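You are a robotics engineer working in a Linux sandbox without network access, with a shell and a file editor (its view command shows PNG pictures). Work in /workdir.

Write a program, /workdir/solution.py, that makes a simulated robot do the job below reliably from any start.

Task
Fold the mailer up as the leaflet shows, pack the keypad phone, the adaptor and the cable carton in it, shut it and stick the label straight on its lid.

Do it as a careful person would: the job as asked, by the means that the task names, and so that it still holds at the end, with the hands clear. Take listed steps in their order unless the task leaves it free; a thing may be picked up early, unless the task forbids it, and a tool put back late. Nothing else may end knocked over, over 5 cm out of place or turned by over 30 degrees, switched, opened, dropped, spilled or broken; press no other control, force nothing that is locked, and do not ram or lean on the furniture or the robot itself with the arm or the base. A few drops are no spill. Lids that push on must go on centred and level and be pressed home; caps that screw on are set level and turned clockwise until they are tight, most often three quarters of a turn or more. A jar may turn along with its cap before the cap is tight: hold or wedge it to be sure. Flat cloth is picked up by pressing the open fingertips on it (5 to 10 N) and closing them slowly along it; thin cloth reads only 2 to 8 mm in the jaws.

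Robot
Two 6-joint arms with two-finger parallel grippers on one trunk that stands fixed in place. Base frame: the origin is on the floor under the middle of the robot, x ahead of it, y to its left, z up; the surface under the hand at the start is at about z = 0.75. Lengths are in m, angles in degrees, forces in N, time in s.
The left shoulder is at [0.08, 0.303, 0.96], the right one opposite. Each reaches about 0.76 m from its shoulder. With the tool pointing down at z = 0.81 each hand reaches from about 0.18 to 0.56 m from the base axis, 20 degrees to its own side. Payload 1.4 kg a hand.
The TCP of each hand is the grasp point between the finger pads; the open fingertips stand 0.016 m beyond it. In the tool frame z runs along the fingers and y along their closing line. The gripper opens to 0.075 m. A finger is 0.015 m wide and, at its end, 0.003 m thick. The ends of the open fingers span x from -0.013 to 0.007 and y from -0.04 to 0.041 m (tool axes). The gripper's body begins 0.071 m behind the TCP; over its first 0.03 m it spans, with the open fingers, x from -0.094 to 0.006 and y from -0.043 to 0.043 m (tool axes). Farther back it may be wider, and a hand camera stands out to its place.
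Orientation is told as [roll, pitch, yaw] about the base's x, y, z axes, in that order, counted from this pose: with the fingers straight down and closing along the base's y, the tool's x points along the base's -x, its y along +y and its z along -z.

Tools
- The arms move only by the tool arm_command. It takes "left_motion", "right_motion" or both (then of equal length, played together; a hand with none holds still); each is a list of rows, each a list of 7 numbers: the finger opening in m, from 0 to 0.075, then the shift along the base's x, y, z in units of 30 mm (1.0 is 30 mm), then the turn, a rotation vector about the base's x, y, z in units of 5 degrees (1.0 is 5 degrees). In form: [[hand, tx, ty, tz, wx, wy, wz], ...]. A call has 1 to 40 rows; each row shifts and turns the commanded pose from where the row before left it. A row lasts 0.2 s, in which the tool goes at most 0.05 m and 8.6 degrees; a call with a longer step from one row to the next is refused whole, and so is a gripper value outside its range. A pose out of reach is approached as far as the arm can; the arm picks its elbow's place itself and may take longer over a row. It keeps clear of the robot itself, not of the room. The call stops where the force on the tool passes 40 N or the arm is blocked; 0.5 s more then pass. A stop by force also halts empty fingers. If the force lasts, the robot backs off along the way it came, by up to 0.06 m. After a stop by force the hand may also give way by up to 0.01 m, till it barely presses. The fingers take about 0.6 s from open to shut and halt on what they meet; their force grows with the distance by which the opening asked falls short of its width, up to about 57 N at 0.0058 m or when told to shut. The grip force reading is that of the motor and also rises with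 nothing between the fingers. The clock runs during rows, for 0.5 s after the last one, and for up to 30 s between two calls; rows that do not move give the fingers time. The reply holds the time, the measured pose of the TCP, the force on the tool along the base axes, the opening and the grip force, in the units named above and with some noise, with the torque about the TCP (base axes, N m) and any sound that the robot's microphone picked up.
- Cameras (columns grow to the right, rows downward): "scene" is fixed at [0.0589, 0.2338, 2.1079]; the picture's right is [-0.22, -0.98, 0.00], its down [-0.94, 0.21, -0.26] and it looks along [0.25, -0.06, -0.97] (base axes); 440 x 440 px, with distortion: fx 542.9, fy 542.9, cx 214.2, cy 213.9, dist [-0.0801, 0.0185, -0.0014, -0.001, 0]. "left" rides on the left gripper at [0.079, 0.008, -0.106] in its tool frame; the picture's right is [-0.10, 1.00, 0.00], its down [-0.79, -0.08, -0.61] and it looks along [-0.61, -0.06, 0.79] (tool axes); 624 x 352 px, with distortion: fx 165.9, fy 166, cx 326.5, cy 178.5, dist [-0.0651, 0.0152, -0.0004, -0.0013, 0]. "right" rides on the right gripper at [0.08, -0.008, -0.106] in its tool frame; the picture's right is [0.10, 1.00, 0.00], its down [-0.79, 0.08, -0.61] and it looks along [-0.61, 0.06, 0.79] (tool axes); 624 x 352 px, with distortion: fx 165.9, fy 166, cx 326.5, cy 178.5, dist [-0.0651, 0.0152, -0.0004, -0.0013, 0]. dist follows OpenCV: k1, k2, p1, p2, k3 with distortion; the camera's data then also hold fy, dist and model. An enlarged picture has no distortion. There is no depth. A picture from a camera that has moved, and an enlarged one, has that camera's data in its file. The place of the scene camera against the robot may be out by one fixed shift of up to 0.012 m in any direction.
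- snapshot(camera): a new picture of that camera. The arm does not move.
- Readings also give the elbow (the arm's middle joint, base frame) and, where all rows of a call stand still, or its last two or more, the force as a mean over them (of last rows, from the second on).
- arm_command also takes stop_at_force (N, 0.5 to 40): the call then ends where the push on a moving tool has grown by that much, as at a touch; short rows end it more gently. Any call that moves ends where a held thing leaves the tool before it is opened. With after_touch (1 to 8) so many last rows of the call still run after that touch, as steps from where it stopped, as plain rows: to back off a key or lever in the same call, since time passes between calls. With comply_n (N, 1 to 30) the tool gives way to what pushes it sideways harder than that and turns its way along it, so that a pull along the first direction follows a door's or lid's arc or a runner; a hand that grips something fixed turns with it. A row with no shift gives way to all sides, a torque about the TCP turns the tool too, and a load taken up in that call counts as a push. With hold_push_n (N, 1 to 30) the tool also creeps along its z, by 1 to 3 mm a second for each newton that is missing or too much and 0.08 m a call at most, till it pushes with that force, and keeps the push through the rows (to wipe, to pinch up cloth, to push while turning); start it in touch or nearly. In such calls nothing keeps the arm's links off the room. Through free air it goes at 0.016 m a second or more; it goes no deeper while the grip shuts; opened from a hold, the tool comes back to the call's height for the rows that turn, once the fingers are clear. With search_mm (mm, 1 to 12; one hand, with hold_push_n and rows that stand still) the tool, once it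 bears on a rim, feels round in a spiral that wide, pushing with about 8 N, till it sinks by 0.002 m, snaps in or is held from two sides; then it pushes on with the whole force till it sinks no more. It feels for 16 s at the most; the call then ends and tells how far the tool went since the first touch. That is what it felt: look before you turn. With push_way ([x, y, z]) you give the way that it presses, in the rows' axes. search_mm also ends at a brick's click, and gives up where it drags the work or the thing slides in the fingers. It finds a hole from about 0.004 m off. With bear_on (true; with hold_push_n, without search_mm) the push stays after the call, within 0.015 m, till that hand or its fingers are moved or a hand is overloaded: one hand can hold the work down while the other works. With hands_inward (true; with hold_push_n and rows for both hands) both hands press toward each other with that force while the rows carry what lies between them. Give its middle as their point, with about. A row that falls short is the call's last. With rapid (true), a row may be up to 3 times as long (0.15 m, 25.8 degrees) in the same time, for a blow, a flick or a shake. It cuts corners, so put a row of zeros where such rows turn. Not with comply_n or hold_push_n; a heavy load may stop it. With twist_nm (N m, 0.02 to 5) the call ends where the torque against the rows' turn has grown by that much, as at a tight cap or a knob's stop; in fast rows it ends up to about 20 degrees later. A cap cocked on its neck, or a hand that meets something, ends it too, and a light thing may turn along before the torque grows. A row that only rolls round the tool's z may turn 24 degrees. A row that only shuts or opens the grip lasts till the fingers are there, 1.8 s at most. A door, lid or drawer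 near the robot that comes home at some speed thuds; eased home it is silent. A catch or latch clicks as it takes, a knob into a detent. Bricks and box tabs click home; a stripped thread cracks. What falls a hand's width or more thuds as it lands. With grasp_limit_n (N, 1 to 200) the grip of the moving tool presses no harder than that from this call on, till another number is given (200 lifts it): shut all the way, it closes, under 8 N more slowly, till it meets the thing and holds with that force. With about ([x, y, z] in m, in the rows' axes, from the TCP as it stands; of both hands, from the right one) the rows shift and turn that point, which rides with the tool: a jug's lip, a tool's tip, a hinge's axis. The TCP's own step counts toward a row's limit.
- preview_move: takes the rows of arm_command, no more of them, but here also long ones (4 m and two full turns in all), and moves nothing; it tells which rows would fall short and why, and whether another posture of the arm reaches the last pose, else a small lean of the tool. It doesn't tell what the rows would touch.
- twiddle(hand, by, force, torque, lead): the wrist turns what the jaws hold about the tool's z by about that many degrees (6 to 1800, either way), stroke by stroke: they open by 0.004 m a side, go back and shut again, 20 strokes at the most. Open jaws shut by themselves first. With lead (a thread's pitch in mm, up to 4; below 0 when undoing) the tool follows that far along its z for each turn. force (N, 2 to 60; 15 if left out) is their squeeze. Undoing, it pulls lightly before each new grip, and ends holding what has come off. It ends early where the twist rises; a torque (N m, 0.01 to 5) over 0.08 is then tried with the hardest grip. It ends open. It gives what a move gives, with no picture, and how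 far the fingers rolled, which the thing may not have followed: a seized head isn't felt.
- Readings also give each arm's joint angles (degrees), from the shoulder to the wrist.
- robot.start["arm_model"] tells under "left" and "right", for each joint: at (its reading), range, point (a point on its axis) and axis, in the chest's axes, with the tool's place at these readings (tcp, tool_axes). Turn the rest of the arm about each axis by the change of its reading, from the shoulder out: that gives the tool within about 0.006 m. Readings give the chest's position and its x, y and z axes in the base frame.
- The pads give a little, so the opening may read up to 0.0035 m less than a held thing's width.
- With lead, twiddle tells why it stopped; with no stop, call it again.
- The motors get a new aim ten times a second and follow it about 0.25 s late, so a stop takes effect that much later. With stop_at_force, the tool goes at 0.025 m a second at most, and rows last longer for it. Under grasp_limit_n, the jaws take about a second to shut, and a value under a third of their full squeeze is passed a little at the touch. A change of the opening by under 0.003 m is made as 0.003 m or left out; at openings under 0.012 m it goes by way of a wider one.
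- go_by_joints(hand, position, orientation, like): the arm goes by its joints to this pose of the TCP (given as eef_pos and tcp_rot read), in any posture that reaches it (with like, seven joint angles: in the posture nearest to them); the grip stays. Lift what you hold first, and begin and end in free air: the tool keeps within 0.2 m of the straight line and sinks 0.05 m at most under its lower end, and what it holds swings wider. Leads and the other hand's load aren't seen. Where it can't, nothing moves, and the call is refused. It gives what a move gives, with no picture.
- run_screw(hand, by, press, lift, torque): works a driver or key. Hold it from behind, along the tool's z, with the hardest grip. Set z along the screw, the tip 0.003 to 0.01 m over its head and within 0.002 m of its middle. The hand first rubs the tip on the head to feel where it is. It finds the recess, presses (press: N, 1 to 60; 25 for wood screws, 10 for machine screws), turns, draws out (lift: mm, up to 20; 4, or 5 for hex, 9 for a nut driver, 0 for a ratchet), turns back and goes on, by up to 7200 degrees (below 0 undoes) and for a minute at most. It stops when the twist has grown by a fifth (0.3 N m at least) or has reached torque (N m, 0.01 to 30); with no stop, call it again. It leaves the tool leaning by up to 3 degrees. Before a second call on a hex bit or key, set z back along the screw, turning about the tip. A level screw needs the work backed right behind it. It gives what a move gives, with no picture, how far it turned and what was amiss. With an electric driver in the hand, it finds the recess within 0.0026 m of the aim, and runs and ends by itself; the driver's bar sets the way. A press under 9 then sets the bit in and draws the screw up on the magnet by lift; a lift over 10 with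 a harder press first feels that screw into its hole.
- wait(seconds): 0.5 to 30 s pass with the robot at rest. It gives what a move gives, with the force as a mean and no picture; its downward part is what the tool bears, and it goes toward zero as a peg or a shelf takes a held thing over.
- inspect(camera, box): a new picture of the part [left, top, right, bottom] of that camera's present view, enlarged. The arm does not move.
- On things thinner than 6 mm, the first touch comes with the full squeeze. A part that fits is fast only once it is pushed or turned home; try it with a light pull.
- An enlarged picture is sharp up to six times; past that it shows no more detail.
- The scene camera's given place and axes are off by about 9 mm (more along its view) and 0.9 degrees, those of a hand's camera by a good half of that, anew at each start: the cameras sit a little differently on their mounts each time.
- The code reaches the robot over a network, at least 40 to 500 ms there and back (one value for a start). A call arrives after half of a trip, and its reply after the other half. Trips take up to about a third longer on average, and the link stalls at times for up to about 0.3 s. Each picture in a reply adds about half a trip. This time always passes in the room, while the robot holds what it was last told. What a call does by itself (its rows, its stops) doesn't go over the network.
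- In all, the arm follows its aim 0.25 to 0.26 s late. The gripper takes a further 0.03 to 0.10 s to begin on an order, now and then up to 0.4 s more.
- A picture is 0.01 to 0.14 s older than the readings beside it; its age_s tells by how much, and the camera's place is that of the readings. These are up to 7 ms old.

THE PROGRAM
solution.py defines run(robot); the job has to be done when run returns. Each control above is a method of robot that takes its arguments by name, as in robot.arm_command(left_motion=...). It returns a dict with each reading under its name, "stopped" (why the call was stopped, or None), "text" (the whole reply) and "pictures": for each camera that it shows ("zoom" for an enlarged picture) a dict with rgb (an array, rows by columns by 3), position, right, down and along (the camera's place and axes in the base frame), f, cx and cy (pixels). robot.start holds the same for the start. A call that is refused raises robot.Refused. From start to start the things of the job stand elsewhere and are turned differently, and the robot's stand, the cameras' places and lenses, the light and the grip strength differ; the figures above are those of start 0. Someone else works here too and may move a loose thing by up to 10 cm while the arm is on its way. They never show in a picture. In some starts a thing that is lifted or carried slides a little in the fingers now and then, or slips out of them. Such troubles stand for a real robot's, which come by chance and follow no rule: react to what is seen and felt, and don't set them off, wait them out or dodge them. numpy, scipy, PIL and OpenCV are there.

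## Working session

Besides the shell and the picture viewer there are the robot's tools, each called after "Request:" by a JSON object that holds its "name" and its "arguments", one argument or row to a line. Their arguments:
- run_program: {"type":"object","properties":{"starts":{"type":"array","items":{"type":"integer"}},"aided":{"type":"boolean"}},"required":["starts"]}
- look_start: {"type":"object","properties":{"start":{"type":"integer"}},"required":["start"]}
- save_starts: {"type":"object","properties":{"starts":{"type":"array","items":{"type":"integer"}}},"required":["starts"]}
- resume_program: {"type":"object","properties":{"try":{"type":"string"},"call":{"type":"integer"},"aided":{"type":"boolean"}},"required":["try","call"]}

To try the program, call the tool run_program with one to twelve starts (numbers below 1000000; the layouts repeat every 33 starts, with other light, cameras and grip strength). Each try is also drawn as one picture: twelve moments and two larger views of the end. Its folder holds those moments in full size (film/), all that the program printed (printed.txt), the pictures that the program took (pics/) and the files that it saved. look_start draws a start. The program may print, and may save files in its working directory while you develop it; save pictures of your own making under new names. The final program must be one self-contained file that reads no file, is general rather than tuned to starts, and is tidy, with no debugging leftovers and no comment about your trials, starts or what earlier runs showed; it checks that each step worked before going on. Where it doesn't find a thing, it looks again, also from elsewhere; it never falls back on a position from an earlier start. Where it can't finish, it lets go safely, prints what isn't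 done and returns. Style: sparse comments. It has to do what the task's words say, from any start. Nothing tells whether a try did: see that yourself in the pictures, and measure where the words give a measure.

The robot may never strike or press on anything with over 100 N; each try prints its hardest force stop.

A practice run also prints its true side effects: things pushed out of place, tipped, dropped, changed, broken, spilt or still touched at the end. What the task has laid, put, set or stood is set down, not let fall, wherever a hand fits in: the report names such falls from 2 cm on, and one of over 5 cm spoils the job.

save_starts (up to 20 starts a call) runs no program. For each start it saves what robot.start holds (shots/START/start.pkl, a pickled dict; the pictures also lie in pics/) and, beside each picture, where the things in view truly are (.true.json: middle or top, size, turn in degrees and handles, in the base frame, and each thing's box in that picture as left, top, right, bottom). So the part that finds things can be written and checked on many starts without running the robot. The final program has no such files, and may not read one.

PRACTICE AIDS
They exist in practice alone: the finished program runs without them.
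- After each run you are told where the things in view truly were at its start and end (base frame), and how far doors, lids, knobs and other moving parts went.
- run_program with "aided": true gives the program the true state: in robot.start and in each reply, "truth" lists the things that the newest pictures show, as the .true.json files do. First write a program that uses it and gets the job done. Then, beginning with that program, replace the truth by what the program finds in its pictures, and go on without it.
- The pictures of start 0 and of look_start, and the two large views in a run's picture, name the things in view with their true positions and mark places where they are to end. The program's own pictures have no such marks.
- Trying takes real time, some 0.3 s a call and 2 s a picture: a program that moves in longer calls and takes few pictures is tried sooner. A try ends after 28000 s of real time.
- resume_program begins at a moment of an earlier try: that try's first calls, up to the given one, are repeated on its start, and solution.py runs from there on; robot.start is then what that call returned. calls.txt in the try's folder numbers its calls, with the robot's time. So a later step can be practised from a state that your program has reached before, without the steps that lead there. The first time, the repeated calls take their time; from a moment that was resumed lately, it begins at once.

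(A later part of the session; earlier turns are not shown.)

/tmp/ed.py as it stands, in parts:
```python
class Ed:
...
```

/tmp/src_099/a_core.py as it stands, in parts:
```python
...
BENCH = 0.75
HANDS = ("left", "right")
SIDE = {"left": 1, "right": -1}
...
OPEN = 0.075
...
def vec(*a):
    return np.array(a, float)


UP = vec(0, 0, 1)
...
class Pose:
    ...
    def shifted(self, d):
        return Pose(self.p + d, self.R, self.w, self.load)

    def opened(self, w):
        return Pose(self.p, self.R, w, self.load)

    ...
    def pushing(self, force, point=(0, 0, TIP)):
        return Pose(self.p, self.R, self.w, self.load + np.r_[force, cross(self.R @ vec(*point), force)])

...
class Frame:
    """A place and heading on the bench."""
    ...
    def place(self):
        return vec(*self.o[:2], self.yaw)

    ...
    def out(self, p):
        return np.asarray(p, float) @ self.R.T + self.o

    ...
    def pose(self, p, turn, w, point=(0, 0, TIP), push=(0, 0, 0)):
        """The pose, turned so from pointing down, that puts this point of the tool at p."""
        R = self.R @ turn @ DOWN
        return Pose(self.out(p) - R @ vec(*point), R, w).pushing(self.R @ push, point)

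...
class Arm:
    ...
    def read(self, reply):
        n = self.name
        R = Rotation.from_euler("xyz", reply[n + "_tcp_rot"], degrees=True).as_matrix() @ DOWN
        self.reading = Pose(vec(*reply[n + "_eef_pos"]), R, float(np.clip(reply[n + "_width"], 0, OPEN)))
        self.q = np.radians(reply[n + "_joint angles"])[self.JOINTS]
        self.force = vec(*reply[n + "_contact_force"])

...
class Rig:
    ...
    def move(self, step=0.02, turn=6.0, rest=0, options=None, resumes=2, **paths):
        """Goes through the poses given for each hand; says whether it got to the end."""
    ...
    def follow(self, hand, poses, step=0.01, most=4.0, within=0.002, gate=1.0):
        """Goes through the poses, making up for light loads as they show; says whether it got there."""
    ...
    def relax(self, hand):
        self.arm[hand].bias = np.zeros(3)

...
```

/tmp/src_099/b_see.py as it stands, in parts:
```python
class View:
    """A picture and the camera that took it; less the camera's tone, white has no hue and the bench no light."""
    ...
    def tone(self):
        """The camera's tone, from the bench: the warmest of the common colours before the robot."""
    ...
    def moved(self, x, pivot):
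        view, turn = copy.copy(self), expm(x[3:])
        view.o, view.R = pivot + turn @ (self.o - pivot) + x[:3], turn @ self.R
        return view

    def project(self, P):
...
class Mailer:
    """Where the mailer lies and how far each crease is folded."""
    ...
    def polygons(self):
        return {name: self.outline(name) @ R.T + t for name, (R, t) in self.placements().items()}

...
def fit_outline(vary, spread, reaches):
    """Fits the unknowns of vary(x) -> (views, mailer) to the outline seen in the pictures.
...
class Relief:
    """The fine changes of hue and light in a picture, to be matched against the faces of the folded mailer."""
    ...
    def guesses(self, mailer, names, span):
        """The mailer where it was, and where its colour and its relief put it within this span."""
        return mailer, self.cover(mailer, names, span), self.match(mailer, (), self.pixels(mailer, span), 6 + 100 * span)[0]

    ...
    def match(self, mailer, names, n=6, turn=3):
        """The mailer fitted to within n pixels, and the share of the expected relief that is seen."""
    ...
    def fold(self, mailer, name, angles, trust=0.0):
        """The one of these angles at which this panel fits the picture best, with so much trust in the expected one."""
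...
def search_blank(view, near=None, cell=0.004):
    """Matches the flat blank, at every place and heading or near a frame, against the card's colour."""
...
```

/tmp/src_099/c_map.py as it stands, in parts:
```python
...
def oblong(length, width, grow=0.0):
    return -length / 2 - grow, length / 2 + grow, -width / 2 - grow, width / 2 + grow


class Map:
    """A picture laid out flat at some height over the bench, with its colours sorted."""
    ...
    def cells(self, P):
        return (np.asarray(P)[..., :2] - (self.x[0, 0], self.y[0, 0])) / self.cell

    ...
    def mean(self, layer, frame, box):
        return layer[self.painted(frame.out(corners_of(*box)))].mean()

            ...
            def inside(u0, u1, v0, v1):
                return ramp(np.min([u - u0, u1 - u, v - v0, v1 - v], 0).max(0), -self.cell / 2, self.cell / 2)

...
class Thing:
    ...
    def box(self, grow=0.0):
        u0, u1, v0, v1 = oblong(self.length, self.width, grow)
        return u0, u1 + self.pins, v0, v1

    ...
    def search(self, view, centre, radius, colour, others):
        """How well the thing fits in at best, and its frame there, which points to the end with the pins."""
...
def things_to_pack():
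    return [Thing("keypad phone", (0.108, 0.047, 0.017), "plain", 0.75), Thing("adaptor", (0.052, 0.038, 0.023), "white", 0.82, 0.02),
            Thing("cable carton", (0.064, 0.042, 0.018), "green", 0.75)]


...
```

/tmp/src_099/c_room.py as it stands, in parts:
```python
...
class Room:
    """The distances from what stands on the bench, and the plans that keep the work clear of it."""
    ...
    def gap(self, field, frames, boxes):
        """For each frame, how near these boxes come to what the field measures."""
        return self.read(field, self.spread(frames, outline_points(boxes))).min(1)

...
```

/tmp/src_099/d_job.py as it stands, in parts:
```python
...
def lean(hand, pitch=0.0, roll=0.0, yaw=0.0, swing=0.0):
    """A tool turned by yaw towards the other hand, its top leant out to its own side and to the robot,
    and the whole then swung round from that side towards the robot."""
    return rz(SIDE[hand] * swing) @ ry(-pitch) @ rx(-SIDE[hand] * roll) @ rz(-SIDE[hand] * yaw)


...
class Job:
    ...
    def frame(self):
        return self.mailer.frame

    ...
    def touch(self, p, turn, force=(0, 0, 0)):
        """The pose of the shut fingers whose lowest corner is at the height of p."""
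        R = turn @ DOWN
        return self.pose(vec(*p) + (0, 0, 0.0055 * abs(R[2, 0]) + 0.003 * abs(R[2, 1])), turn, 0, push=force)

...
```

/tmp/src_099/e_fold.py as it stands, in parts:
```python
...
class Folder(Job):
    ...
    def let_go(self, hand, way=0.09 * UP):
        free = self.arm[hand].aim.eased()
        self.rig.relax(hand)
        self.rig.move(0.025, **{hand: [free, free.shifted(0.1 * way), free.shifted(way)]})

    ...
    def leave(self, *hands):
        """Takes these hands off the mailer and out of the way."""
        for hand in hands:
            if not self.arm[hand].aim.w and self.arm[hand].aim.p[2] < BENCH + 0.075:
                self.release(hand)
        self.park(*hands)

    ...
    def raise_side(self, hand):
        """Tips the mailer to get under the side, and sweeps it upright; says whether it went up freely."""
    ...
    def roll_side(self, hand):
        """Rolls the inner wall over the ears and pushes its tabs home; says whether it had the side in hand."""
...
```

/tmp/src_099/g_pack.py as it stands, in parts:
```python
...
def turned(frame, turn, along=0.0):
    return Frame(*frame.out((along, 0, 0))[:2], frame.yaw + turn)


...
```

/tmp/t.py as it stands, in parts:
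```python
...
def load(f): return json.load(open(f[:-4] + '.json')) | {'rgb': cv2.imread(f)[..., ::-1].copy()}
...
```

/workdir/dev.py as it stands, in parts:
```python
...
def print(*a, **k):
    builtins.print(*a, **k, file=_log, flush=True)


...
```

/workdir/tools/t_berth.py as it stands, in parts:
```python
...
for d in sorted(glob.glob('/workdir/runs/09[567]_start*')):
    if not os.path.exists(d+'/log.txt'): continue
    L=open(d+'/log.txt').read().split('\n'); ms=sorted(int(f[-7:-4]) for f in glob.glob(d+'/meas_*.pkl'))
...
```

View /workdir/view/a.png

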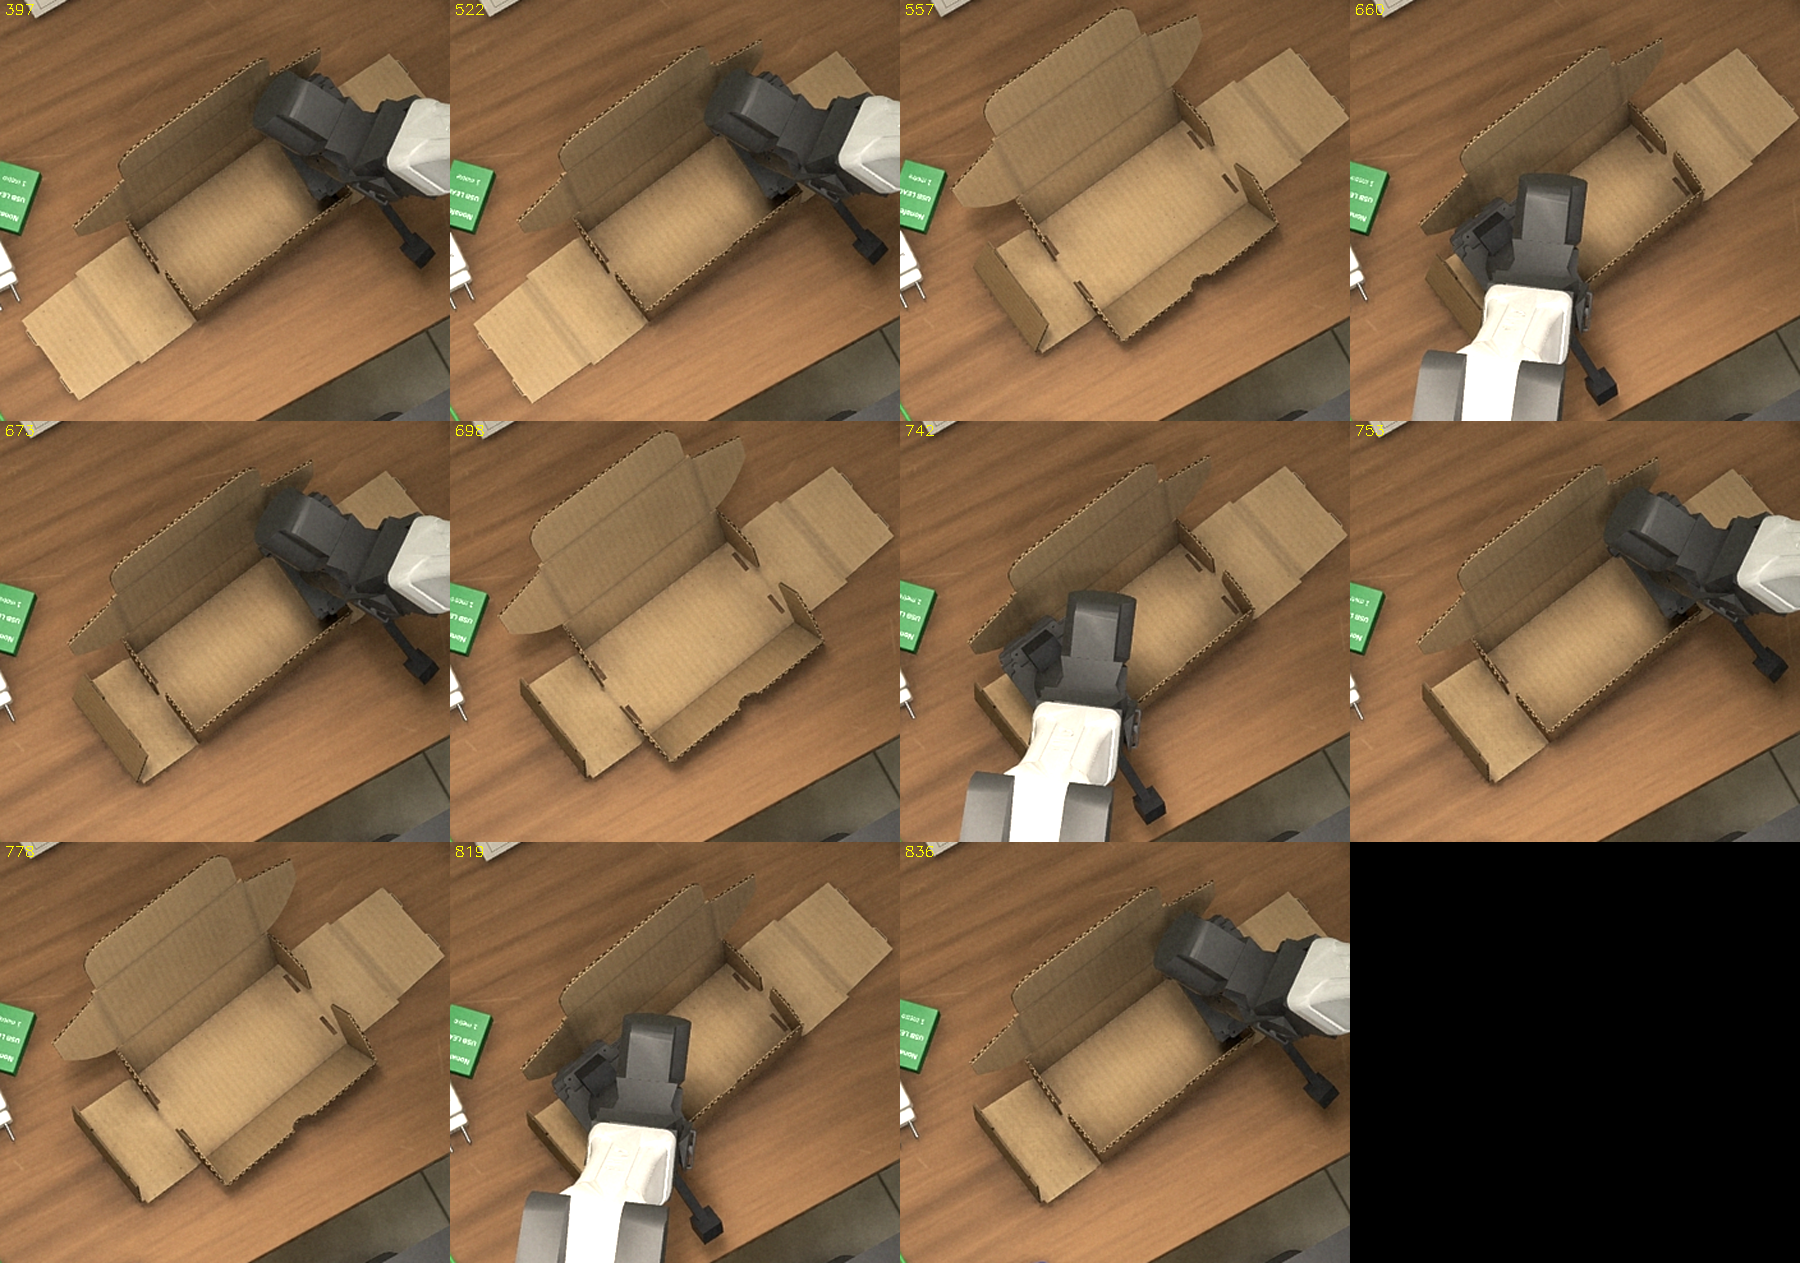

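```bash
cd /workdir && sed -n 70,125p src/c_eyes.py && grep -n "class \|def " src/b_see.py && sed -n '/^class Relief/,$p' src/b_see.py
```

```text
        part = {"left": slice(0, n), "right": slice(n, 2 * n), "scene": slice(2 * n, 2 * n + 6)}
        spread = np.r_[Arm.SPREAD, Arm.SPREAD, self.SCENE_SPREAD, 0.1, 0.1, 0.5]
        mean = np.r_[Arm.MEAN, Arm.MEAN, np.zeros(9)]
        sightings = [self.first_sight(shot, mailer) for shot in shots]
        for _ in range(3):
            now = np.r_[self.rig.arm["left"].errors, self.rig.arm["right"].errors, self.scene_error, 0, 0, 0]
            blocks = []
            for shot, (seen, pivot, covariance) in ((a, b) for a, b in zip(shots, sightings) if b):
                camera, view, tool, terms = shot
                placed, frame, A = self.placed(shot), mailer.frame, np.zeros((6, len(now)))
                turn = frame.R @ seen.R @ placed.R.T
                y = np.r_[frame.out(seen.o) - pivot - turn @ (placed.o - pivot), logm(turn)]
                A[:, -3:] = -about(pivot, frame.o, np.eye(3))[:, [0, 1, 5]]
                if camera == "scene":
                    A[:, part[camera]] = about(pivot, placed.o, np.eye(3))
                else:
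                    A[:, part[camera]] = np.c_[terms, about(pivot, placed.o, tool.R)]
                root = np.linalg.inv(np.linalg.cholesky(covariance + np.diag([0.0008] * 3 + [0.003] * 3) ** 2))
                blocks.append((root @ A, root @ y))
            for shot, px in tips:
                camera, view, tool, _ = shot
                errors, A = self.rig.arm[camera].errors[-6:], np.zeros((4, len(now)))

                def shown(e):
                    mounted = view.moved(np.r_[tool.R @ e[:3], tool.R @ e[3:]], view.o)
                    return mounted.project(tool.p + self.FINGER_TIPS @ tool.R.T).ravel() / (0.003 * view.f[0])

                A[:, part[camera].stop - 6:part[camera].stop] = np.transpose(
                    [(shown(errors + d) - shown(errors)) / 1e-5 for d in 1e-5 * np.eye(6)])
                blocks.append((A, px.ravel() / (0.003 * view.f[0]) - shown(errors)))
            weights = np.ones(len(blocks))
            for _ in range(4):
                step = np.linalg.lstsq(np.vstack([np.diag(1 / spread)] + [w * A for w, (A, _) in zip(weights, blocks)]),
                                       np.concatenate([(mean - now) / spread] + [w * y for w, (_, y) in zip(weights, blocks)]),
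                                       rcond=None)[0]
                misfit = np.array([np.mean((A @ step - y) ** 2) for A, y in blocks])
                weights = 1 / np.sqrt(1 + misfit / 4)
            for hand in HANDS:
                self.rig.arm[hand].errors = (now + step)[part[hand]]
            self.scene_error = (now + step)[part["scene"]]
            mailer = mailer.varied(step[-3:])
        return mailer, misfit

    def first_sight(self, shot, mailer):
        """The camera's pose in the blank's frame, as this picture alone gives it."""
        camera, _, tool, _ = shot
        view = self.placed(shot)
        pivot = mailer.frame.o if camera == "scene" else tool.p
        score, near = search_blank(view, mailer.frame)
        x, covariance, share = fit_outline(lambda x: ([view.moved(x, pivot)], near),
                                           vec(0.02, 0.02, 0.02, 0.1, 0.1, 0.1), (16, 12, 8, 5, 3, 3))
        if share < 0.3:
            return None
        seen = view.moved(x, pivot)
        seen.o, seen.R = near.frame.into(seen.o), near.frame.R.T @ seen.R
        return seen, pivot, covariance
3:class View:
8:    def __init__(self, picture, tone=(0, 0, 0)):
21:    def tone(self):
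31:    def moved(self, x, pivot):
36:    def project(self, P):
46:    def rays(self, px):
51:    def lift(self, px, z):
55:    def shows(self, px, margin=0):
58:    def sample(self, image, px):
63:def mirrored(half):
67:def blank_panels():
92:class Mailer:
98:    def __init__(self, frame, folds=None):
102:    def varied(self, x, names=()):
108:    def outline(cls, name):
112:    def placements(self):
126:    def polygons(self):
129:    def distance(self, P):
138:    def silhouette(self, view):
145:    def shaded(self, view):
158:def rim_samples(spacing=0.005):
173:def rim(mailer, eye):
181:def find_edges(view, mailer, reach):
196:    def drop(a, k):
209:def fit_outline(vary, spread, reaches):
219:        def misses(x):
236:def card_colour(hue):
241:def climb(view, mailer, names, scored, turn, swing, count):
254:def peak(score):
259:def detail(image):
263:class Relief:
266:    def __init__(self, view, edge):
276:    def pixels(self, mailer, span):
279:    def guesses(self, mailer, names, span):
283:    def cover(self, mailer, names, span):
285:        def halved(image):
288:        def scored(trial):
297:    def match(self, mailer, names, n=6, turn=3):
299:        def scored(trial):
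311:    def fold(self, mailer, name, angles, trust=0.0):
313:        def fit(angle):
320:def search_blank(view, near=None, cell=0.004):
class Relief:
    """The fine changes of hue and light in a picture, to be matched against the faces of the folded mailer."""

    def __init__(self, view, edge):
        self.view, light = view, view.log[..., 1]
        self.card = np.maximum(card_colour(view.hue), -ramp(light, -0.75, -0.35))
        beyond = view.project(corners_of(edge - 0.3, edge, -0.6, 0.6) + BENCH * UP)
        cv2.fillPoly(self.card, [beyond.astype(np.int32)], 0)
        self.warm = cv2.erode(ramp(view.hue[..., 1] - view.hue[..., 0], 0.26, 0.44), np.ones((7, 7), np.uint8))[..., None]
        changes = detail(np.dstack([(view.hue[..., 0] - 0.4 * view.hue[..., 1]) / 0.04, view.log[..., 1] / 0.15]))
        grain = ramp(cv2.GaussianBlur(abs(light - cv2.GaussianBlur(light, (0, 0), 1.2)), (0, 0), 1), 0, 0.08)
        self.seen = detail(np.dstack([cv2.GaussianBlur(np.clip(changes, -1, 1) * self.warm, (0, 0), 1), 2 * grain]))

    def pixels(self, mailer, span):
        return int(span * self.view.f[0] / ((mailer.frame.o - self.view.o) @ self.view.R[:, 2]))

    def guesses(self, mailer, names, span):
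        """The mailer where it was, and where its colour and its relief put it within this span."""
        return mailer, self.cover(mailer, names, span), self.match(mailer, (), self.pixels(mailer, span), 6 + 100 * span)[0]

    def cover(self, mailer, names, span):
        """Searches for the silhouette that covers most card and least bench."""
        def halved(image):
            return cv2.resize(image.astype(np.float32), None, fx=0.5, fy=0.5, interpolation=cv2.INTER_AREA)

        def scored(trial):
            score, shift = peak(cv2.matchTemplate(card, halved(trial.silhouette(view)), cv2.TM_CCORR) - strayed)
            return score - 0.6 * sum(abs(trial.folds[name] - mailer.folds[name]) for name in names), 2 * shift

        view, n = self.view, self.pixels(mailer, span) // 2
        card = np.pad(halved(self.card), n)
        strayed = 40 * (np.mgrid[-n:n + 1, -n:n + 1] ** 2).sum(0) / n ** 2
        return climb(view, mailer, names, scored, 400 * span, 24 + 400 * span, 13)

    def match(self, mailer, names, n=6, turn=3):
        """The mailer fitted to within n pixels, and the share of the expected relief that is seen."""
        def scored(trial):
            shape = trial.shaded(self.view)[n:-n, n:-n]
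            x, y, w, h = np.maximum(cv2.boundingRect(shape[..., 0].astype(np.uint8)), (0, 0, 1, 1))
            score = cv2.matchTemplate(self.seen[y:y + h + 2 * n, x:x + w + 2 * n], shape[y:y + h, x:x + w], cv2.TM_CCORR)
            score, shift = peak(cv2.resize(score, None, fx=5, fy=5, interpolation=cv2.INTER_CUBIC))
            return score / (1 + sum(((trial.folds[name] - mailer.folds[name]) / 15) ** 2 for name in names)), shift / 5

        best = climb(self.view, mailer, names, scored, turn, 6, 7)
        shape = best.shaded(self.view)[..., :2]
        expected = (abs(detail(cv2.GaussianBlur(shape, (0, 0), 1))) * self.warm).sum()
        return best, (shape * self.seen[..., :2]).sum() / max(expected, 100)

    def fold(self, mailer, name, angles, trust=0.0):
        """The one of these angles at which this panel fits the picture best, with so much trust in the expected one."""
        def fit(angle):
            shape = Mailer(mailer.frame, mailer.folds | {name: angle}).shaded(self.view)
            return (shape * (self.seen + self.card[..., None] * (0.1, 0, 0))).sum() - trust * abs(angle - mailer.folds[name])

        return max(angles, key=fit)


def search_blank(view, near=None, cell=0.004):
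    """Matches the flat blank, at every place and heading or near a frame, against the card's colour."""
    n = int(0.31 / cell)
    middle, span = (vec(0.45, 0), 0.28) if near is None else (near.o, 0.05)
    steps = cell * np.arange(-n - int(span / cell), n + int(span / cell) + 1)
    x, y = np.meshgrid(middle[0] + steps, middle[1] + steps, indexing="ij")
    P = np.dstack([x, y, np.full_like(x, BENCH)])
    px, ray = view.project(P), P - view.o
    hue = view.sample(view.hue, px)
    seen = view.shows(px) & (ray @ view.R[:, 2] > 0.4 * np.linalg.norm(ray, axis=2))
    card = seen * card_colour(hue)
    best = (-np.inf,)
    for yaw in range(-180, 180, 4) if near is None else near.yaw + np.arange(-8, 9, 2):
        shape = np.zeros((2 * n + 1, 2 * n + 1), np.uint8)
        for corners in Mailer(Frame(0, 0, yaw)).polygons().values():
            cv2.fillPoly(shape, [np.round((corners[:, 1::-1] / cell + n) * 8).astype(np.int32)], 1, shift=3)
        pattern = 2.0 * shape - cv2.dilate(shape, np.ones((11, 11), np.uint8))
        score = cv2.matchTemplate(card, pattern.astype(np.float32), cv2.TM_CCORR) / abs(pattern).sum()
        i, j = np.unravel_index(score.argmax(), score.shape)
        best = max(best, (score[i, j], x[i + n, 0], y[0, j + n], yaw))
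    return best[0], Mailer(Frame(*best[1:]))
```

```bash
cd /workdir && cat > tools/off.py <<'P'
import glob,json,sys
exec(''.join(open(f).read() for f in sorted(glob.glob('/workdir/src/*.py'))))
np.set_printoptions(precision=3,suppress=True,linewidth=200)
class Off:
    def __init__(s,run,true):
        s.run=run
        s.tone=View(s.pic(0,'scene')).tone()
        s.err=np.zeros(6)
        v=s.view(3); m=Mailer(Frame(*true))
        score,near=search_blank(v,m.frame)
        x,cov,share=fit_outline(lambda x:([v.moved(x,m.frame.o)],near),vec(.02,.02,.02,.03,.03,.03),(16,12,8,5,3,3))
        s.x,s.pivot=x,m.frame.o; s.near=near; print('fit',x,share,near.frame.place,true)
    def pic(s,i,k='*'):
        f=glob.glob(f'/workdir/runs/{s.run}/pics/{i:03d}_{k}.png')[0]
        return json.load(open(f[:-4]+'.json'))|{'rgb':cv2.imread(f)[...,::-1].copy()}
    def view(s,i):
        v=View(s.pic(i),s.tone)
        return v.moved(s.x,s.pivot) if hasattr(s,'x') else v
P
cat > /tmp/a.py <<'P'
exec(open('/workdir/tools/off.py').read())
o=Off('099_start1011',(.406,-.085,5))
ears={f'{h} {w} ear':88 for h in HANDS for w in ('front','back')}
left={k:v for k,v in ears.items() if k.startswith('left')}
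m=Mailer(Frame(.405,.03,10),{'back':78,'front':50})
for i,f in [(292,{}),(305,{'front':86}),(333,left|{'back':60}),(338,{'back':75})]+[(i,{}) for i in (346,348,350,352,360)]+[(385,ears),(397,{}),(402,{'front':50,'back':75}),(409,{'front':86})]+[(i,{}) for i in (417,419,421,423,425,433,444,446,448,450,453,462,472,474,477,479,481,488,496,499,501,503,510,522)]:
    m=Mailer(m.frame,m.folds|f)
    r=Relief(o.view(i),.2)
    m,share=max((r.match(g,('back',)) for g in r.guesses(m,('back',),.03)),key=lambda f:f[1])
    print(i,m.frame.place,round(m.folds['back'],1),round(share,2),flush=True)
P
timeout 200 python /tmp/a.py > /tmp/a.out 2>&1 &
cat > /tmp/b.py <<'P'
exec(open('/workdir/tools/off.py').read())
o=Off('099_start1008',(.447,-.067,-28))
things=things_to_pack()
for t,f in zip(things,[(.41,.228,28),(.658,.092,-123),(.624,.189,80)]): t.frame=Frame(*f)
room=Room(o.view(25),o.near,things,Frame(.453,-.413,10))
top=room.top
im=np.dstack([(room.low<=0)*255,(room.tall<=0)*255,top.wood*90]).astype(np.uint8)
i,j=top.cells(vec(.573,.347,0)).astype(int); im[i,j]=255
im=cv2.resize(im[::-1,::-1],None,fx=4,fy=4,interpolation=cv2.INTER_NEAREST); cv2.imwrite('/workdir/view/a.png',im)
c=things[2]
for k in (87,116,179,180):
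    for col in ('green','cold'):
        s,f=c.search(o.view(k),vec(.57,.3,BENCH),.16,col,[]); print(k,col,round(s,3),f.place)
print(room.gap(room.low,np.array([(.573,.347,92),(.573,.347,2)]),[c.box()]),room.gap(room.low,f.place[None],[c.box()]))
P
python /tmp/b.py; wait; cat /tmp/a.out
```

```text
fit [ 0.    -0.002  0.001  0.006  0.004  0.021] 0.9933993399339934 [  0.439  -0.075 -28.   ] (0.447, -0.067, -28)
87 green 0.97 [  0.614   0.182 -10.   ]
87 cold 0.973 [  0.614   0.182 -10.   ]
116 green 0.628 [0.563 0.34  0.   ]
116 cold 0.626 [  0.548   0.238 150.   ]
179 green 0.67 [0.562 0.34  2.   ]
179 cold 0.675 [0.562 0.34  2.   ]
180 green 0.648 [0.563 0.34  0.   ]
180 cold 0.651 [0.562 0.34  0.   ]
[ 0.007 -0.009] [0.007]
fit [-0.    -0.     0.008 -0.01   0.015 -0.008] 0.9801980198019802 [ 0.418 -0.073  5.   ] (0.406, -0.085, 5)
292 [ 0.357 -0.032 17.4  ] 73.4 0.38
305 [ 0.424  0.043 11.   ] 68.6 0.33
333 [ 0.423  0.043 10.7  ] 54.0 0.39
338 [ 0.424  0.042 10.7  ] 75.0 0.35
346 [ 0.423  0.042 11.1  ] 74.4 0.36
348 [ 0.423  0.043 10.9  ] 76.4 0.35
350 [ 0.424  0.043 11.2  ] 77.8 0.35
352 [ 0.424  0.042 11.2  ] 88.0 0.38
360 [ 0.424  0.043 11.2  ] 88.6 0.34
385 [0.421 0.043 9.1  ] 89.2 0.37
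397 [0.423 0.045 9.7  ] 89.8 0.31
402 [0.422 0.044 9.4  ] 75.0 0.39
409 [ 0.421  0.048 10.   ] 72.0 0.35
417 [ 0.422  0.047 10.3  ] 72.0 0.37
419 [ 0.422  0.048 10.3  ] 73.2 0.36
421 [ 0.422  0.048 10.   ] 75.6 0.37
423 [ 0.421  0.048 10.1  ] 77.0 0.36
425 [ 0.421  0.048 10.1  ] 81.0 0.37
433 [ 0.421  0.047 10.1  ] 74.4 0.36
444 [ 0.422  0.047 10.1  ] 74.4 0.35
446 [ 0.422  0.048 10.1  ] 77.0 0.36
448 [ 0.421  0.048 10.1  ] 78.8 0.37
450 [ 0.422  0.048 10.1  ] 80.6 0.36
453 [ 0.421  0.047 10.1  ] 81.8 0.37
462 [ 0.422  0.048 10.2  ] 74.6 0.37
472 [ 0.422  0.048 10.2  ] 74.6 0.35
474 [ 0.422  0.048 10.2  ] 75.2 0.36
477 [ 0.421  0.048 10.2  ] 75.8 0.35
479 [0.422 0.048 9.9  ] 78.4 0.36
481 [ 0.422  0.047 10.3  ] 82.4 0.36
488 [ 0.422  0.048 10.   ] 74.6 0.37
496 [ 0.422  0.048 10.6  ] 74.6 0.32
499 [ 0.421  0.048 10.3  ] 75.4 0.35
501 [ 0.422  0.048 10.3  ] 76.0 0.36
503 [ 0.422  0.048 10.2  ] 84.6 0.38
510 [ 0.422  0.047 10.5  ] 85.2 0.36
522 [ 0.423  0.048 10.2  ] 85.8 0.35
```

View /workdir/view/a.png

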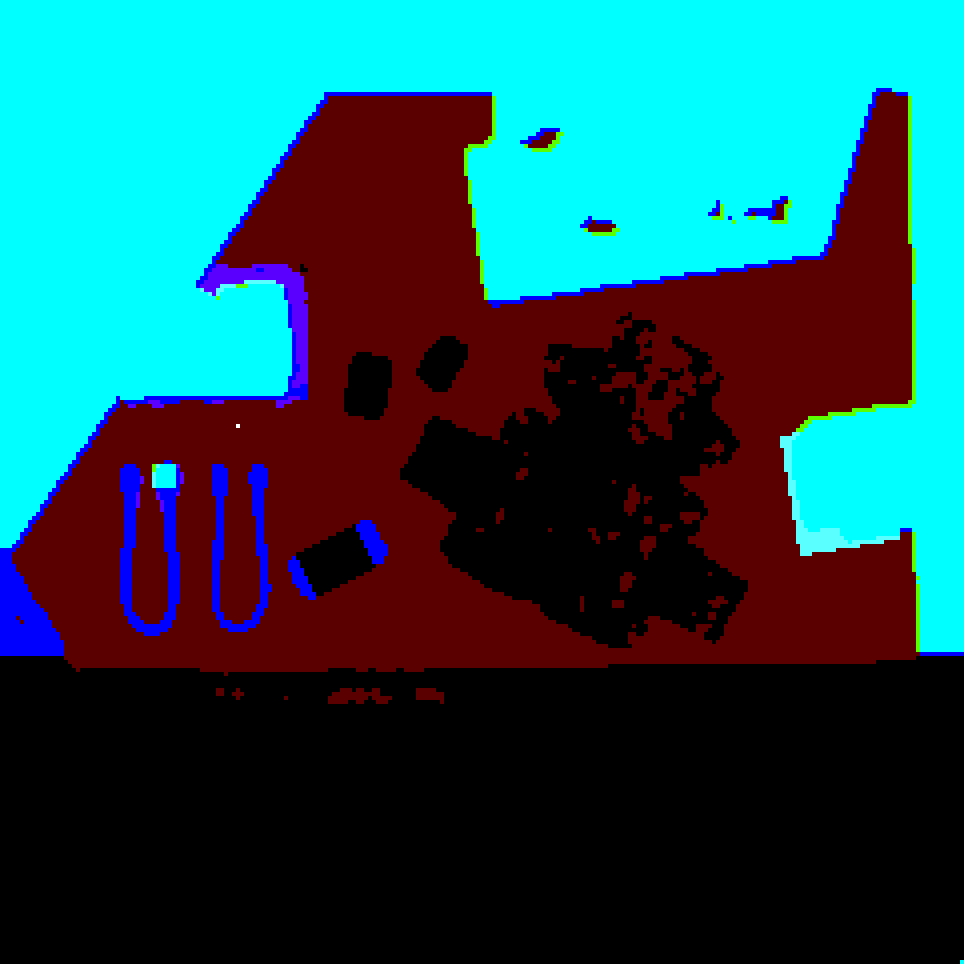

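```bash
cd /workdir && cat > /tmp/a.py <<'P'
exec(open('/workdir/tools/off.py').read())
o=Off('099_start1011',(.406,-.085,5))
ears={f'{h} {w} ear':88 for h in HANDS for w in ('front','back')}
ims=[]
for i,b in ((397,89),(522,86)):
    m=Mailer(Frame(.423,.047,10),{'back':b,'front':86}|ears)
    r=Relief(o.view(i),.2)
    m,share=max((r.match(g,('back',)) for g in r.guesses(m,('back',),.03)),key=lambda f:f[1])
    m2,s2=r.match(m,('back','front','lid'))
    print(i,m.frame.place,m.folds['back'],share,'front',r.fold(m,'front',range(60,100,2)),{k:round(m2.folds[k],1) for k in ('back','front','lid')}, 'ears',[r.fold(m,n,range(60,110,3)) for n in ('left front ear','left back ear')])
    v=r.view; K=6; c=v.project(m.frame.out((0,0.08,0.03))).astype(int); 
    im=cv2.resize(v.rgb[c[1]-70:c[1]+70,c[0]-70:c[0]+70,::-1].astype(np.uint8),None,fx=K,fy=K,interpolation=cv2.INTER_CUBIC)
    im=np.clip(im*1.3,0,255).astype(np.uint8)
    for n,P in m.polygons().items():
        if n in ('front','back','left front ear','left back ear','left outer'):
            cv2.polylines(im,[((v.project(P)-c+70+.5)*K-.5).astype(np.int32)],True,(0,255,255),1)
    ims.append(im)
cv2.imwrite('/workdir/view/a.png',np.hstack(ims))
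P
python /tmp/a.py; for f in runs/09[5678]_*/log.txt; do awk -v f=$f '/raise_side True/{on=1;n=0;s=""} on&&/^[0-9]+ follow/{n++; l=$0} /roll_side\+11/{ if(on){print f, n, l}; on=0}' $f; done | sed 's/runs\///; s/\/log.txt//; s/follow+5//; s/[lr][bf]e=[0-9]*//g' | tr -s ' ' | awk '$2>9 || /L\[/' | cut -c1-150
```

```text
fit [-0.    -0.     0.008 -0.01   0.015 -0.008] 0.9801980198019802 [ 0.418 -0.073  5.   ] (0.406, -0.085, 5)
397 [0.422 0.044 9.1  ] 89.6 0.3503838 front 86 {'back': np.float64(89.6), 'front': np.float64(86.6), 'lid': np.float64(0.0)} ears [90, 87]
522 [ 0.423  0.049 10.3  ] 86.0 0.33211452 front 86 {'back': np.float64(85.4), 'front': np.float64(86.6), 'lid': np.float64(0.0)} ears [90, 87]
095_start115 8 294 L[3 85 43] F[1 -3 2] w65 m[5 1 1] 1 liw=40 low=87 lwt=86 
095_start117 7 383 L[2 84 42] F[-1 -1 1] w65 m[12 -1 1] 1 liw=29 low=88 lwt=96 
095_start122 7 349 L[2 84 44] F[0 -2 2] w64 m[12 0 1] -0 liw=24 low=88 lwt=98 
095_start124 7 314 L[2 84 41] F[-1 -1 2] w65 m[-1 4 1] 1 liw=37 low=87 lwt=89 
095_start126 7 359 L[4 85 42] F[0 -1 3] w66 m[5 -2 1] -1 liw=62 low=85 lwt=68 
095_start128 7 332 L[2 85 42] F[0 -2 2] w64 m[3 7 1] 0 liw=29 low=88 lwt=97 
095_start129 8 371 L[3 84 43] F[1 -4 1] w65 m[-5 0 1] -0 liw=31 low=88 lwt=93 
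095_start130 7 374 L[2 85 42] F[1 -2 2] w64 m[3 0 3] -1 t1 fw=90 liw=32 low=88 lwt=92 row=2
095_start17 6 325 L[1 84 43] F[-1 -1 3] w65 m[9 -13 1] -2 liw=28 low=89 lwt=96 
095_start2 9 427 L[-1 89 41] F[0 -2 2] w66 m[5 -6 1] -0 liw=48 low=87 lwt=83 
095_start4 9 537 L[1 88 42] F[0 -2 2] w64 m[9 -8 1] -1 fw=88 liw=38 low=88 lwt=90 
096_start138 8 271 L[2 84 43] F[1 -3 2] w65 m[3 -1 1] -1 liw=34 low=87 lwt=89 
096_start141 7 332 L[0 86 40] F[0 -1 1] w64 m[-10 2 1] 0 fw=88 liw=31 low=88 lwt=98 
096_start143 9 363 L[0 87 42] F[1 -1 1] w65 m[4 -4 1] -0 liw=41 llwg=4 low=87 lwt=88 
096_start145 9 271 L[0 87 40] F[1 -2 1] w65 m[1 -1 1] -0 liw=45 low=87 lwt=86 
096_start146 8 303 L[3 84 42] F[0 -3 0] w65 m[-4 2 1] -0 fw=88 liw=28 low=88 lwt=95 
096_start151 8 443 L[2 84 43] F[1 -3 2] w64 m[8 -2 1] -1 liw=52 low=86 lwt=77 
096_start152 7 358 L[2 85 42] F[0 -1 1] w66 m[9 -1 1] -1 fw=88 liw=36 low=88 lwt=89 
096_start153 6 348 L[2 84 43] F[0 -1 4] w66 m[-2 0 1] 0 liw=33 low=88 lwt=92 
096_start160 8 353 L[2 84 43] F[0 -2 1] w65 m[3 0 1] 0 liw=36 llwg=2 low=87 lwt=88 
096_start4 7 421 L[1 83 43] F[1 -1 2] w64 m[7 -8 1] -1 liw=25 low=88 lwt=98 
097_start100 7 328 L[1 85 41] F[0 -2 2] w65 m[3 1 1] 1 liw=43 llwg=6 low=87 lwt=85 
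097_start104 7 337 L[2 85 43] F[0 -2 2] w65 m[13 3 1] 1 liw=37 low=87 lwt=88 
097_start109 7 357 L[2 85 42] F[0 -2 2] w65 m[3 -3 1] 0 liw=35 low=88 lwt=92 
097_start113 8 309 L[3 85 43] F[0 -1 2] w64 m[0 2 2] -0 fw=88 liw=35 low=87 lwt=89 
097_start118 9 404 L[0 88 41] F[-1 -1 2] w66 m[6 -3 1] -1 liw=51 low=86 lwt=81 
097_start123 7 290 L[2 84 44] F[-2 -1 2] w65 m[5 -6 1] -0 liw=35 llwg=7 low=87 lwt=88 
097_start124 7 322 L[2 84 42] F[-1 -2 2] w65 m[0 4 1] 0 fw=88 liw=34 low=87 lwt=90 
097_start132 6 354 L[2 85 43] F[1 0 2] w65 m[2 1 2] 1 liw=34 llwg=7 low=87 lwt=90 
097_start134 7 481 L[2 84 43] F[-1 -2 2] w64 m[6 -9 1] -1 liw=41 low=88 lwt=89 
097_start143 9 350 L[-1 87 41] F[0 -2 1] w65 m[5 -5 1] -1 fw=87 liw=39 low=88 lwt=91 
097_start153 7 471 L[2 84 43] F[0 0 3] w64 m[3 -1 2] -0 liw=30 low=90 lwt=95 
098_start118 8 419 L[2 85 42] F[0 -1 1] w65 m[5 -2 1] 0 liw=43 low=86 lwt=85 
098_start125 7 361 L[2 84 42] F[-2 -2 2] w66 m[3 4 1] -1 fw=87 liw=30 low=88 lwt=92 
098_start132 6 320 L[3 85 44] F[0 -1 2] w64 m[3 1 1] 0 liw=31 llwg=6 low=88 lwt=92 
098_start168 7 443 L[3 85 43] F[0 -2 2] w64 m[7 3 1] 0 fw=87 liw=30 low=88 lwt=96 
098_start172 7 297 L[3 85 42] F[-1 -1 2] w65 m[10 2 1] 0 liw=43 llwg=5 low=87 lwt=85 
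098_start173 8 368 L[3 85 42] F[0 -2 1] w64 m[1 -1 1] 1 fw=88 liw=40 low=87 lwt=86 
098_start177 8 357 L[2 84 42] F[1 -2 2] w64 m[8 2 2] -0 fw=88 liw=23 low=89 lwt=98 
098_start180 8 285 L[4 85 43] F[0 -2 2] w66 m[0 1 1] -0 liw=39 llwg=5 low=86 lwt=86 
098_start186 9 374 L[2 86 41] F[1 -1 1] w64 m[3 2 1] -0 liw=29 low=88 lwt=98 
098_start187 7 355 L[2 83 42] F[0 -1 2] w65 m[10 -1 1] -0 fw=88 liw=35 low=87 lwt=89 
098_start197 8 290 L[2 85 42] F[1 -2 1] w64 m[-5 8 2] 1 fw=87 liw=29 low=88 lwt=93 
```

View /workdir/view/a.png

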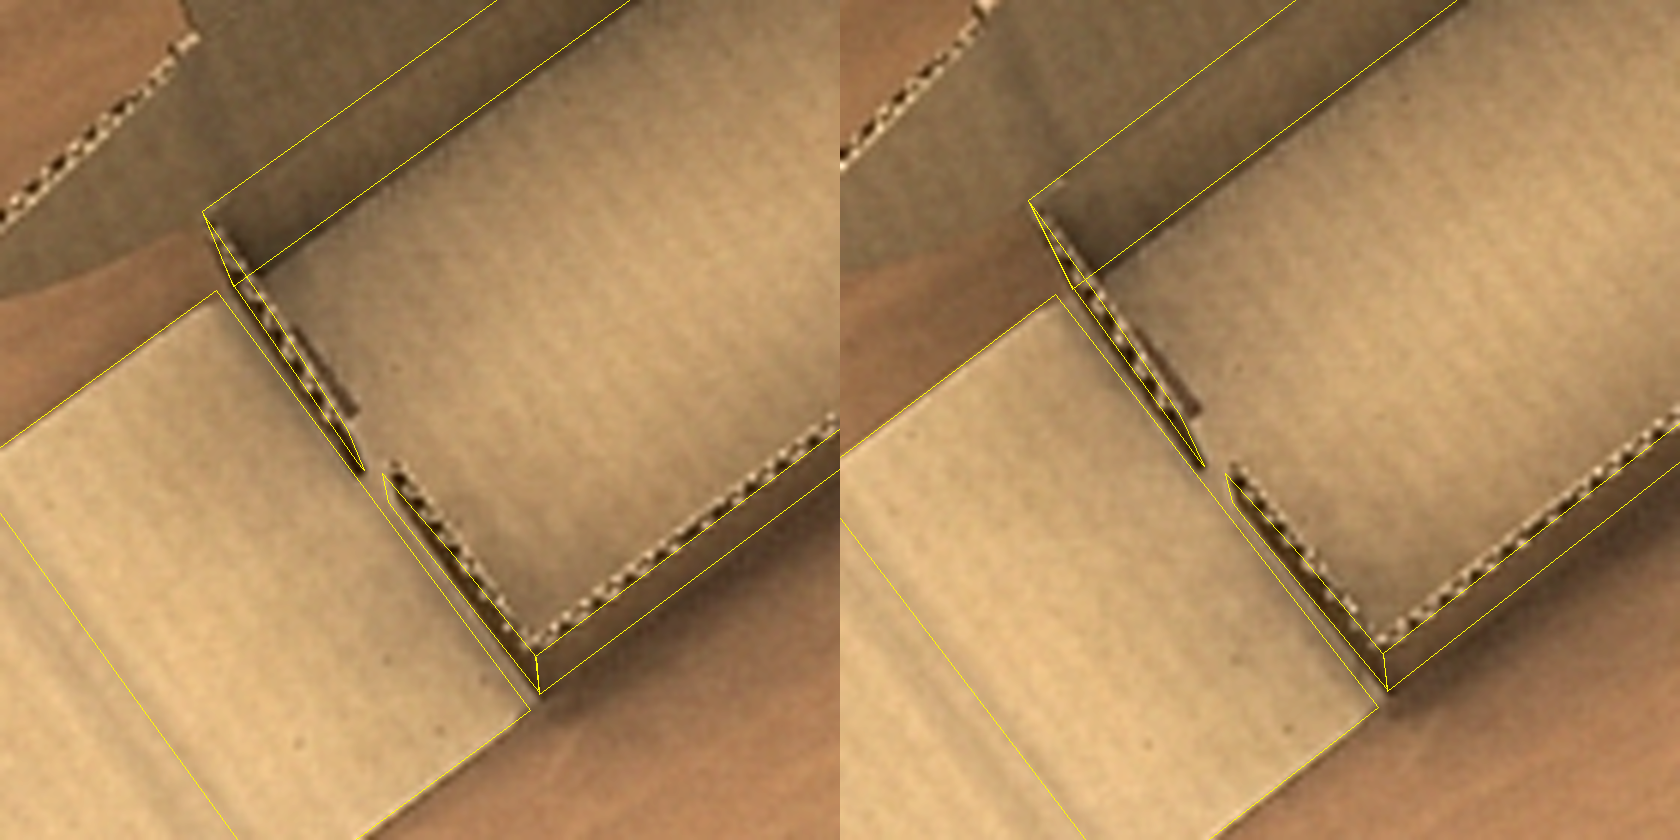

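```bash
cd /workdir && python - <<'P'
exec(open('/workdir/tools/ed.py').read())
r=Ed('src/e_fold.py')
r('''path = [pose.shifted(SIDE[hand] * 0.005 * self.frame.R[:, 1]) for pose in path[-4:]]''',
  '''path = [pose.opened(OPEN).shifted(SIDE[hand] * 0.005 * self.frame.R[:, 1]) for pose in path[-3:]]''')
r('''    def track_walls(self):''','''    def flatten_side(self, hand):
        """Strokes a half rolled side flat again, from the inside."""
        way = [self.touch((0, SIDE[hand] * v, z), lean(hand, 32)) for v, z in
               ((0.062, 0.068), (0.1, 0.066), (0.12, 0.044), (0.15, 0.03), (0.18, 0.016), (0.2, 0.005))]
        self.leave(hand)
        self.rig.move(0.04, 7.5, **{hand: way[0].shifted(self.frame.R @ vec(-0.015, 0, 0.07))})
        self.rig.follow(hand, way, most=3, within=0.006)
        self.rig.relax(hand)
        self.rig.move(0.01, rest=1, **{hand: way[-1].pushing(-6 * UP)})
        self.let_go(hand)

    def roll_in(self, hand):
        if self.raise_side(hand) and self.roll_side(hand):
            return True
        self.flatten_side(hand)
        return False

    def track_walls(self):''')
r("if seen > 84.6 or slide > 13:","if seen > 84.6 or slide > 15:")
r=Ed('src/z_run.py')
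r('''and self.raise_side("left") and self.roll_side("left"):''','''and self.roll_in("left"):''')
r('''if self.raise_side("right") and self.roll_side("right"):''','''if self.roll_in("right"):''')
r=Ed('src/g_pack.py')
r('''                if score > thing.least:
                    thing.frame = frame
                    return
''','''                if score > thing.least:
                    thing.frame = frame
                    return
                # other things close by lower the fit, so less will do at the place where it was put
                for frame in (frame, turned(frame, 180)):
                    if score > 0.57 and thing.frame and thing.frame.near(frame, 0.018, 20):
                        thing.frame = frame
                        return
''')
P
cat > /tmp/b.py <<'P'
exec(open('/workdir/tools/off.py').read())
o=Off('099_start1008',(.447,-.067,-28))
things=things_to_pack()
v=o.view(180)
# false scores on spots where the thing is not
for t in things:
  for col in (t.colour,'cold'):
    out=[]
    for p in ((.5,.33),(.45,.34),(.40,.35),(.5,.44),(.62,.35),(.61,.2),(.45,.25),(.35,.3),(.42,.0)):
        top=Map(o.view(24),vec(*p,BENCH),.1,.0015,t.height/2)
        best=0
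        body=oblong(t.length,t.width)
        for yaw in (0,45,90,135):
            for dx in (-.012,0,.012):
              for dy in (-.012,0,.012):
                f=Frame(p[0]+dx,p[1]+dy,yaw)
                big=oblong(t.length,t.width,.014)
                A=t.length*t.width; B=(t.length+.028)*(t.width+.028)
                ring=(top.mean(top.warm,f,big)*B-top.mean(top.warm,f,body)*A)/(B-A)
                best=max(best,(top.mean(getattr(top,col),f,body)+ring)/2)
        out.append(round(float(best),2))
    print(t.name,col,out)
P
python /tmp/b.py
```

```text
fit [ 0.    -0.002  0.001  0.006  0.004  0.021] 0.9933993399339934 [  0.439  -0.075 -28.   ] (0.447, -0.067, -28)
keypad phone plain [0.49, 0.47, 0.49, 0.61, 0.68, 0.47, 0.5, 0.51, 0.5]
keypad phone cold [0.58, 0.55, 0.54, 0.61, 0.68, 0.74, 0.5, 0.54, 0.5]
adaptor white [0.49, 0.48, 0.48, 0.55, 0.61, 0.39, 0.5, 0.48, 0.5]
adaptor cold [0.62, 0.55, 0.55, 0.67, 0.64, 0.81, 0.5, 0.56, 0.5]
cable carton green [0.65, 0.54, 0.54, 0.48, 0.26, 0.83, 0.5, 0.54, 0.5]
cable carton cold [0.66, 0.55, 0.55, 0.69, 0.66, 0.84, 0.5, 0.55, 0.5]
```

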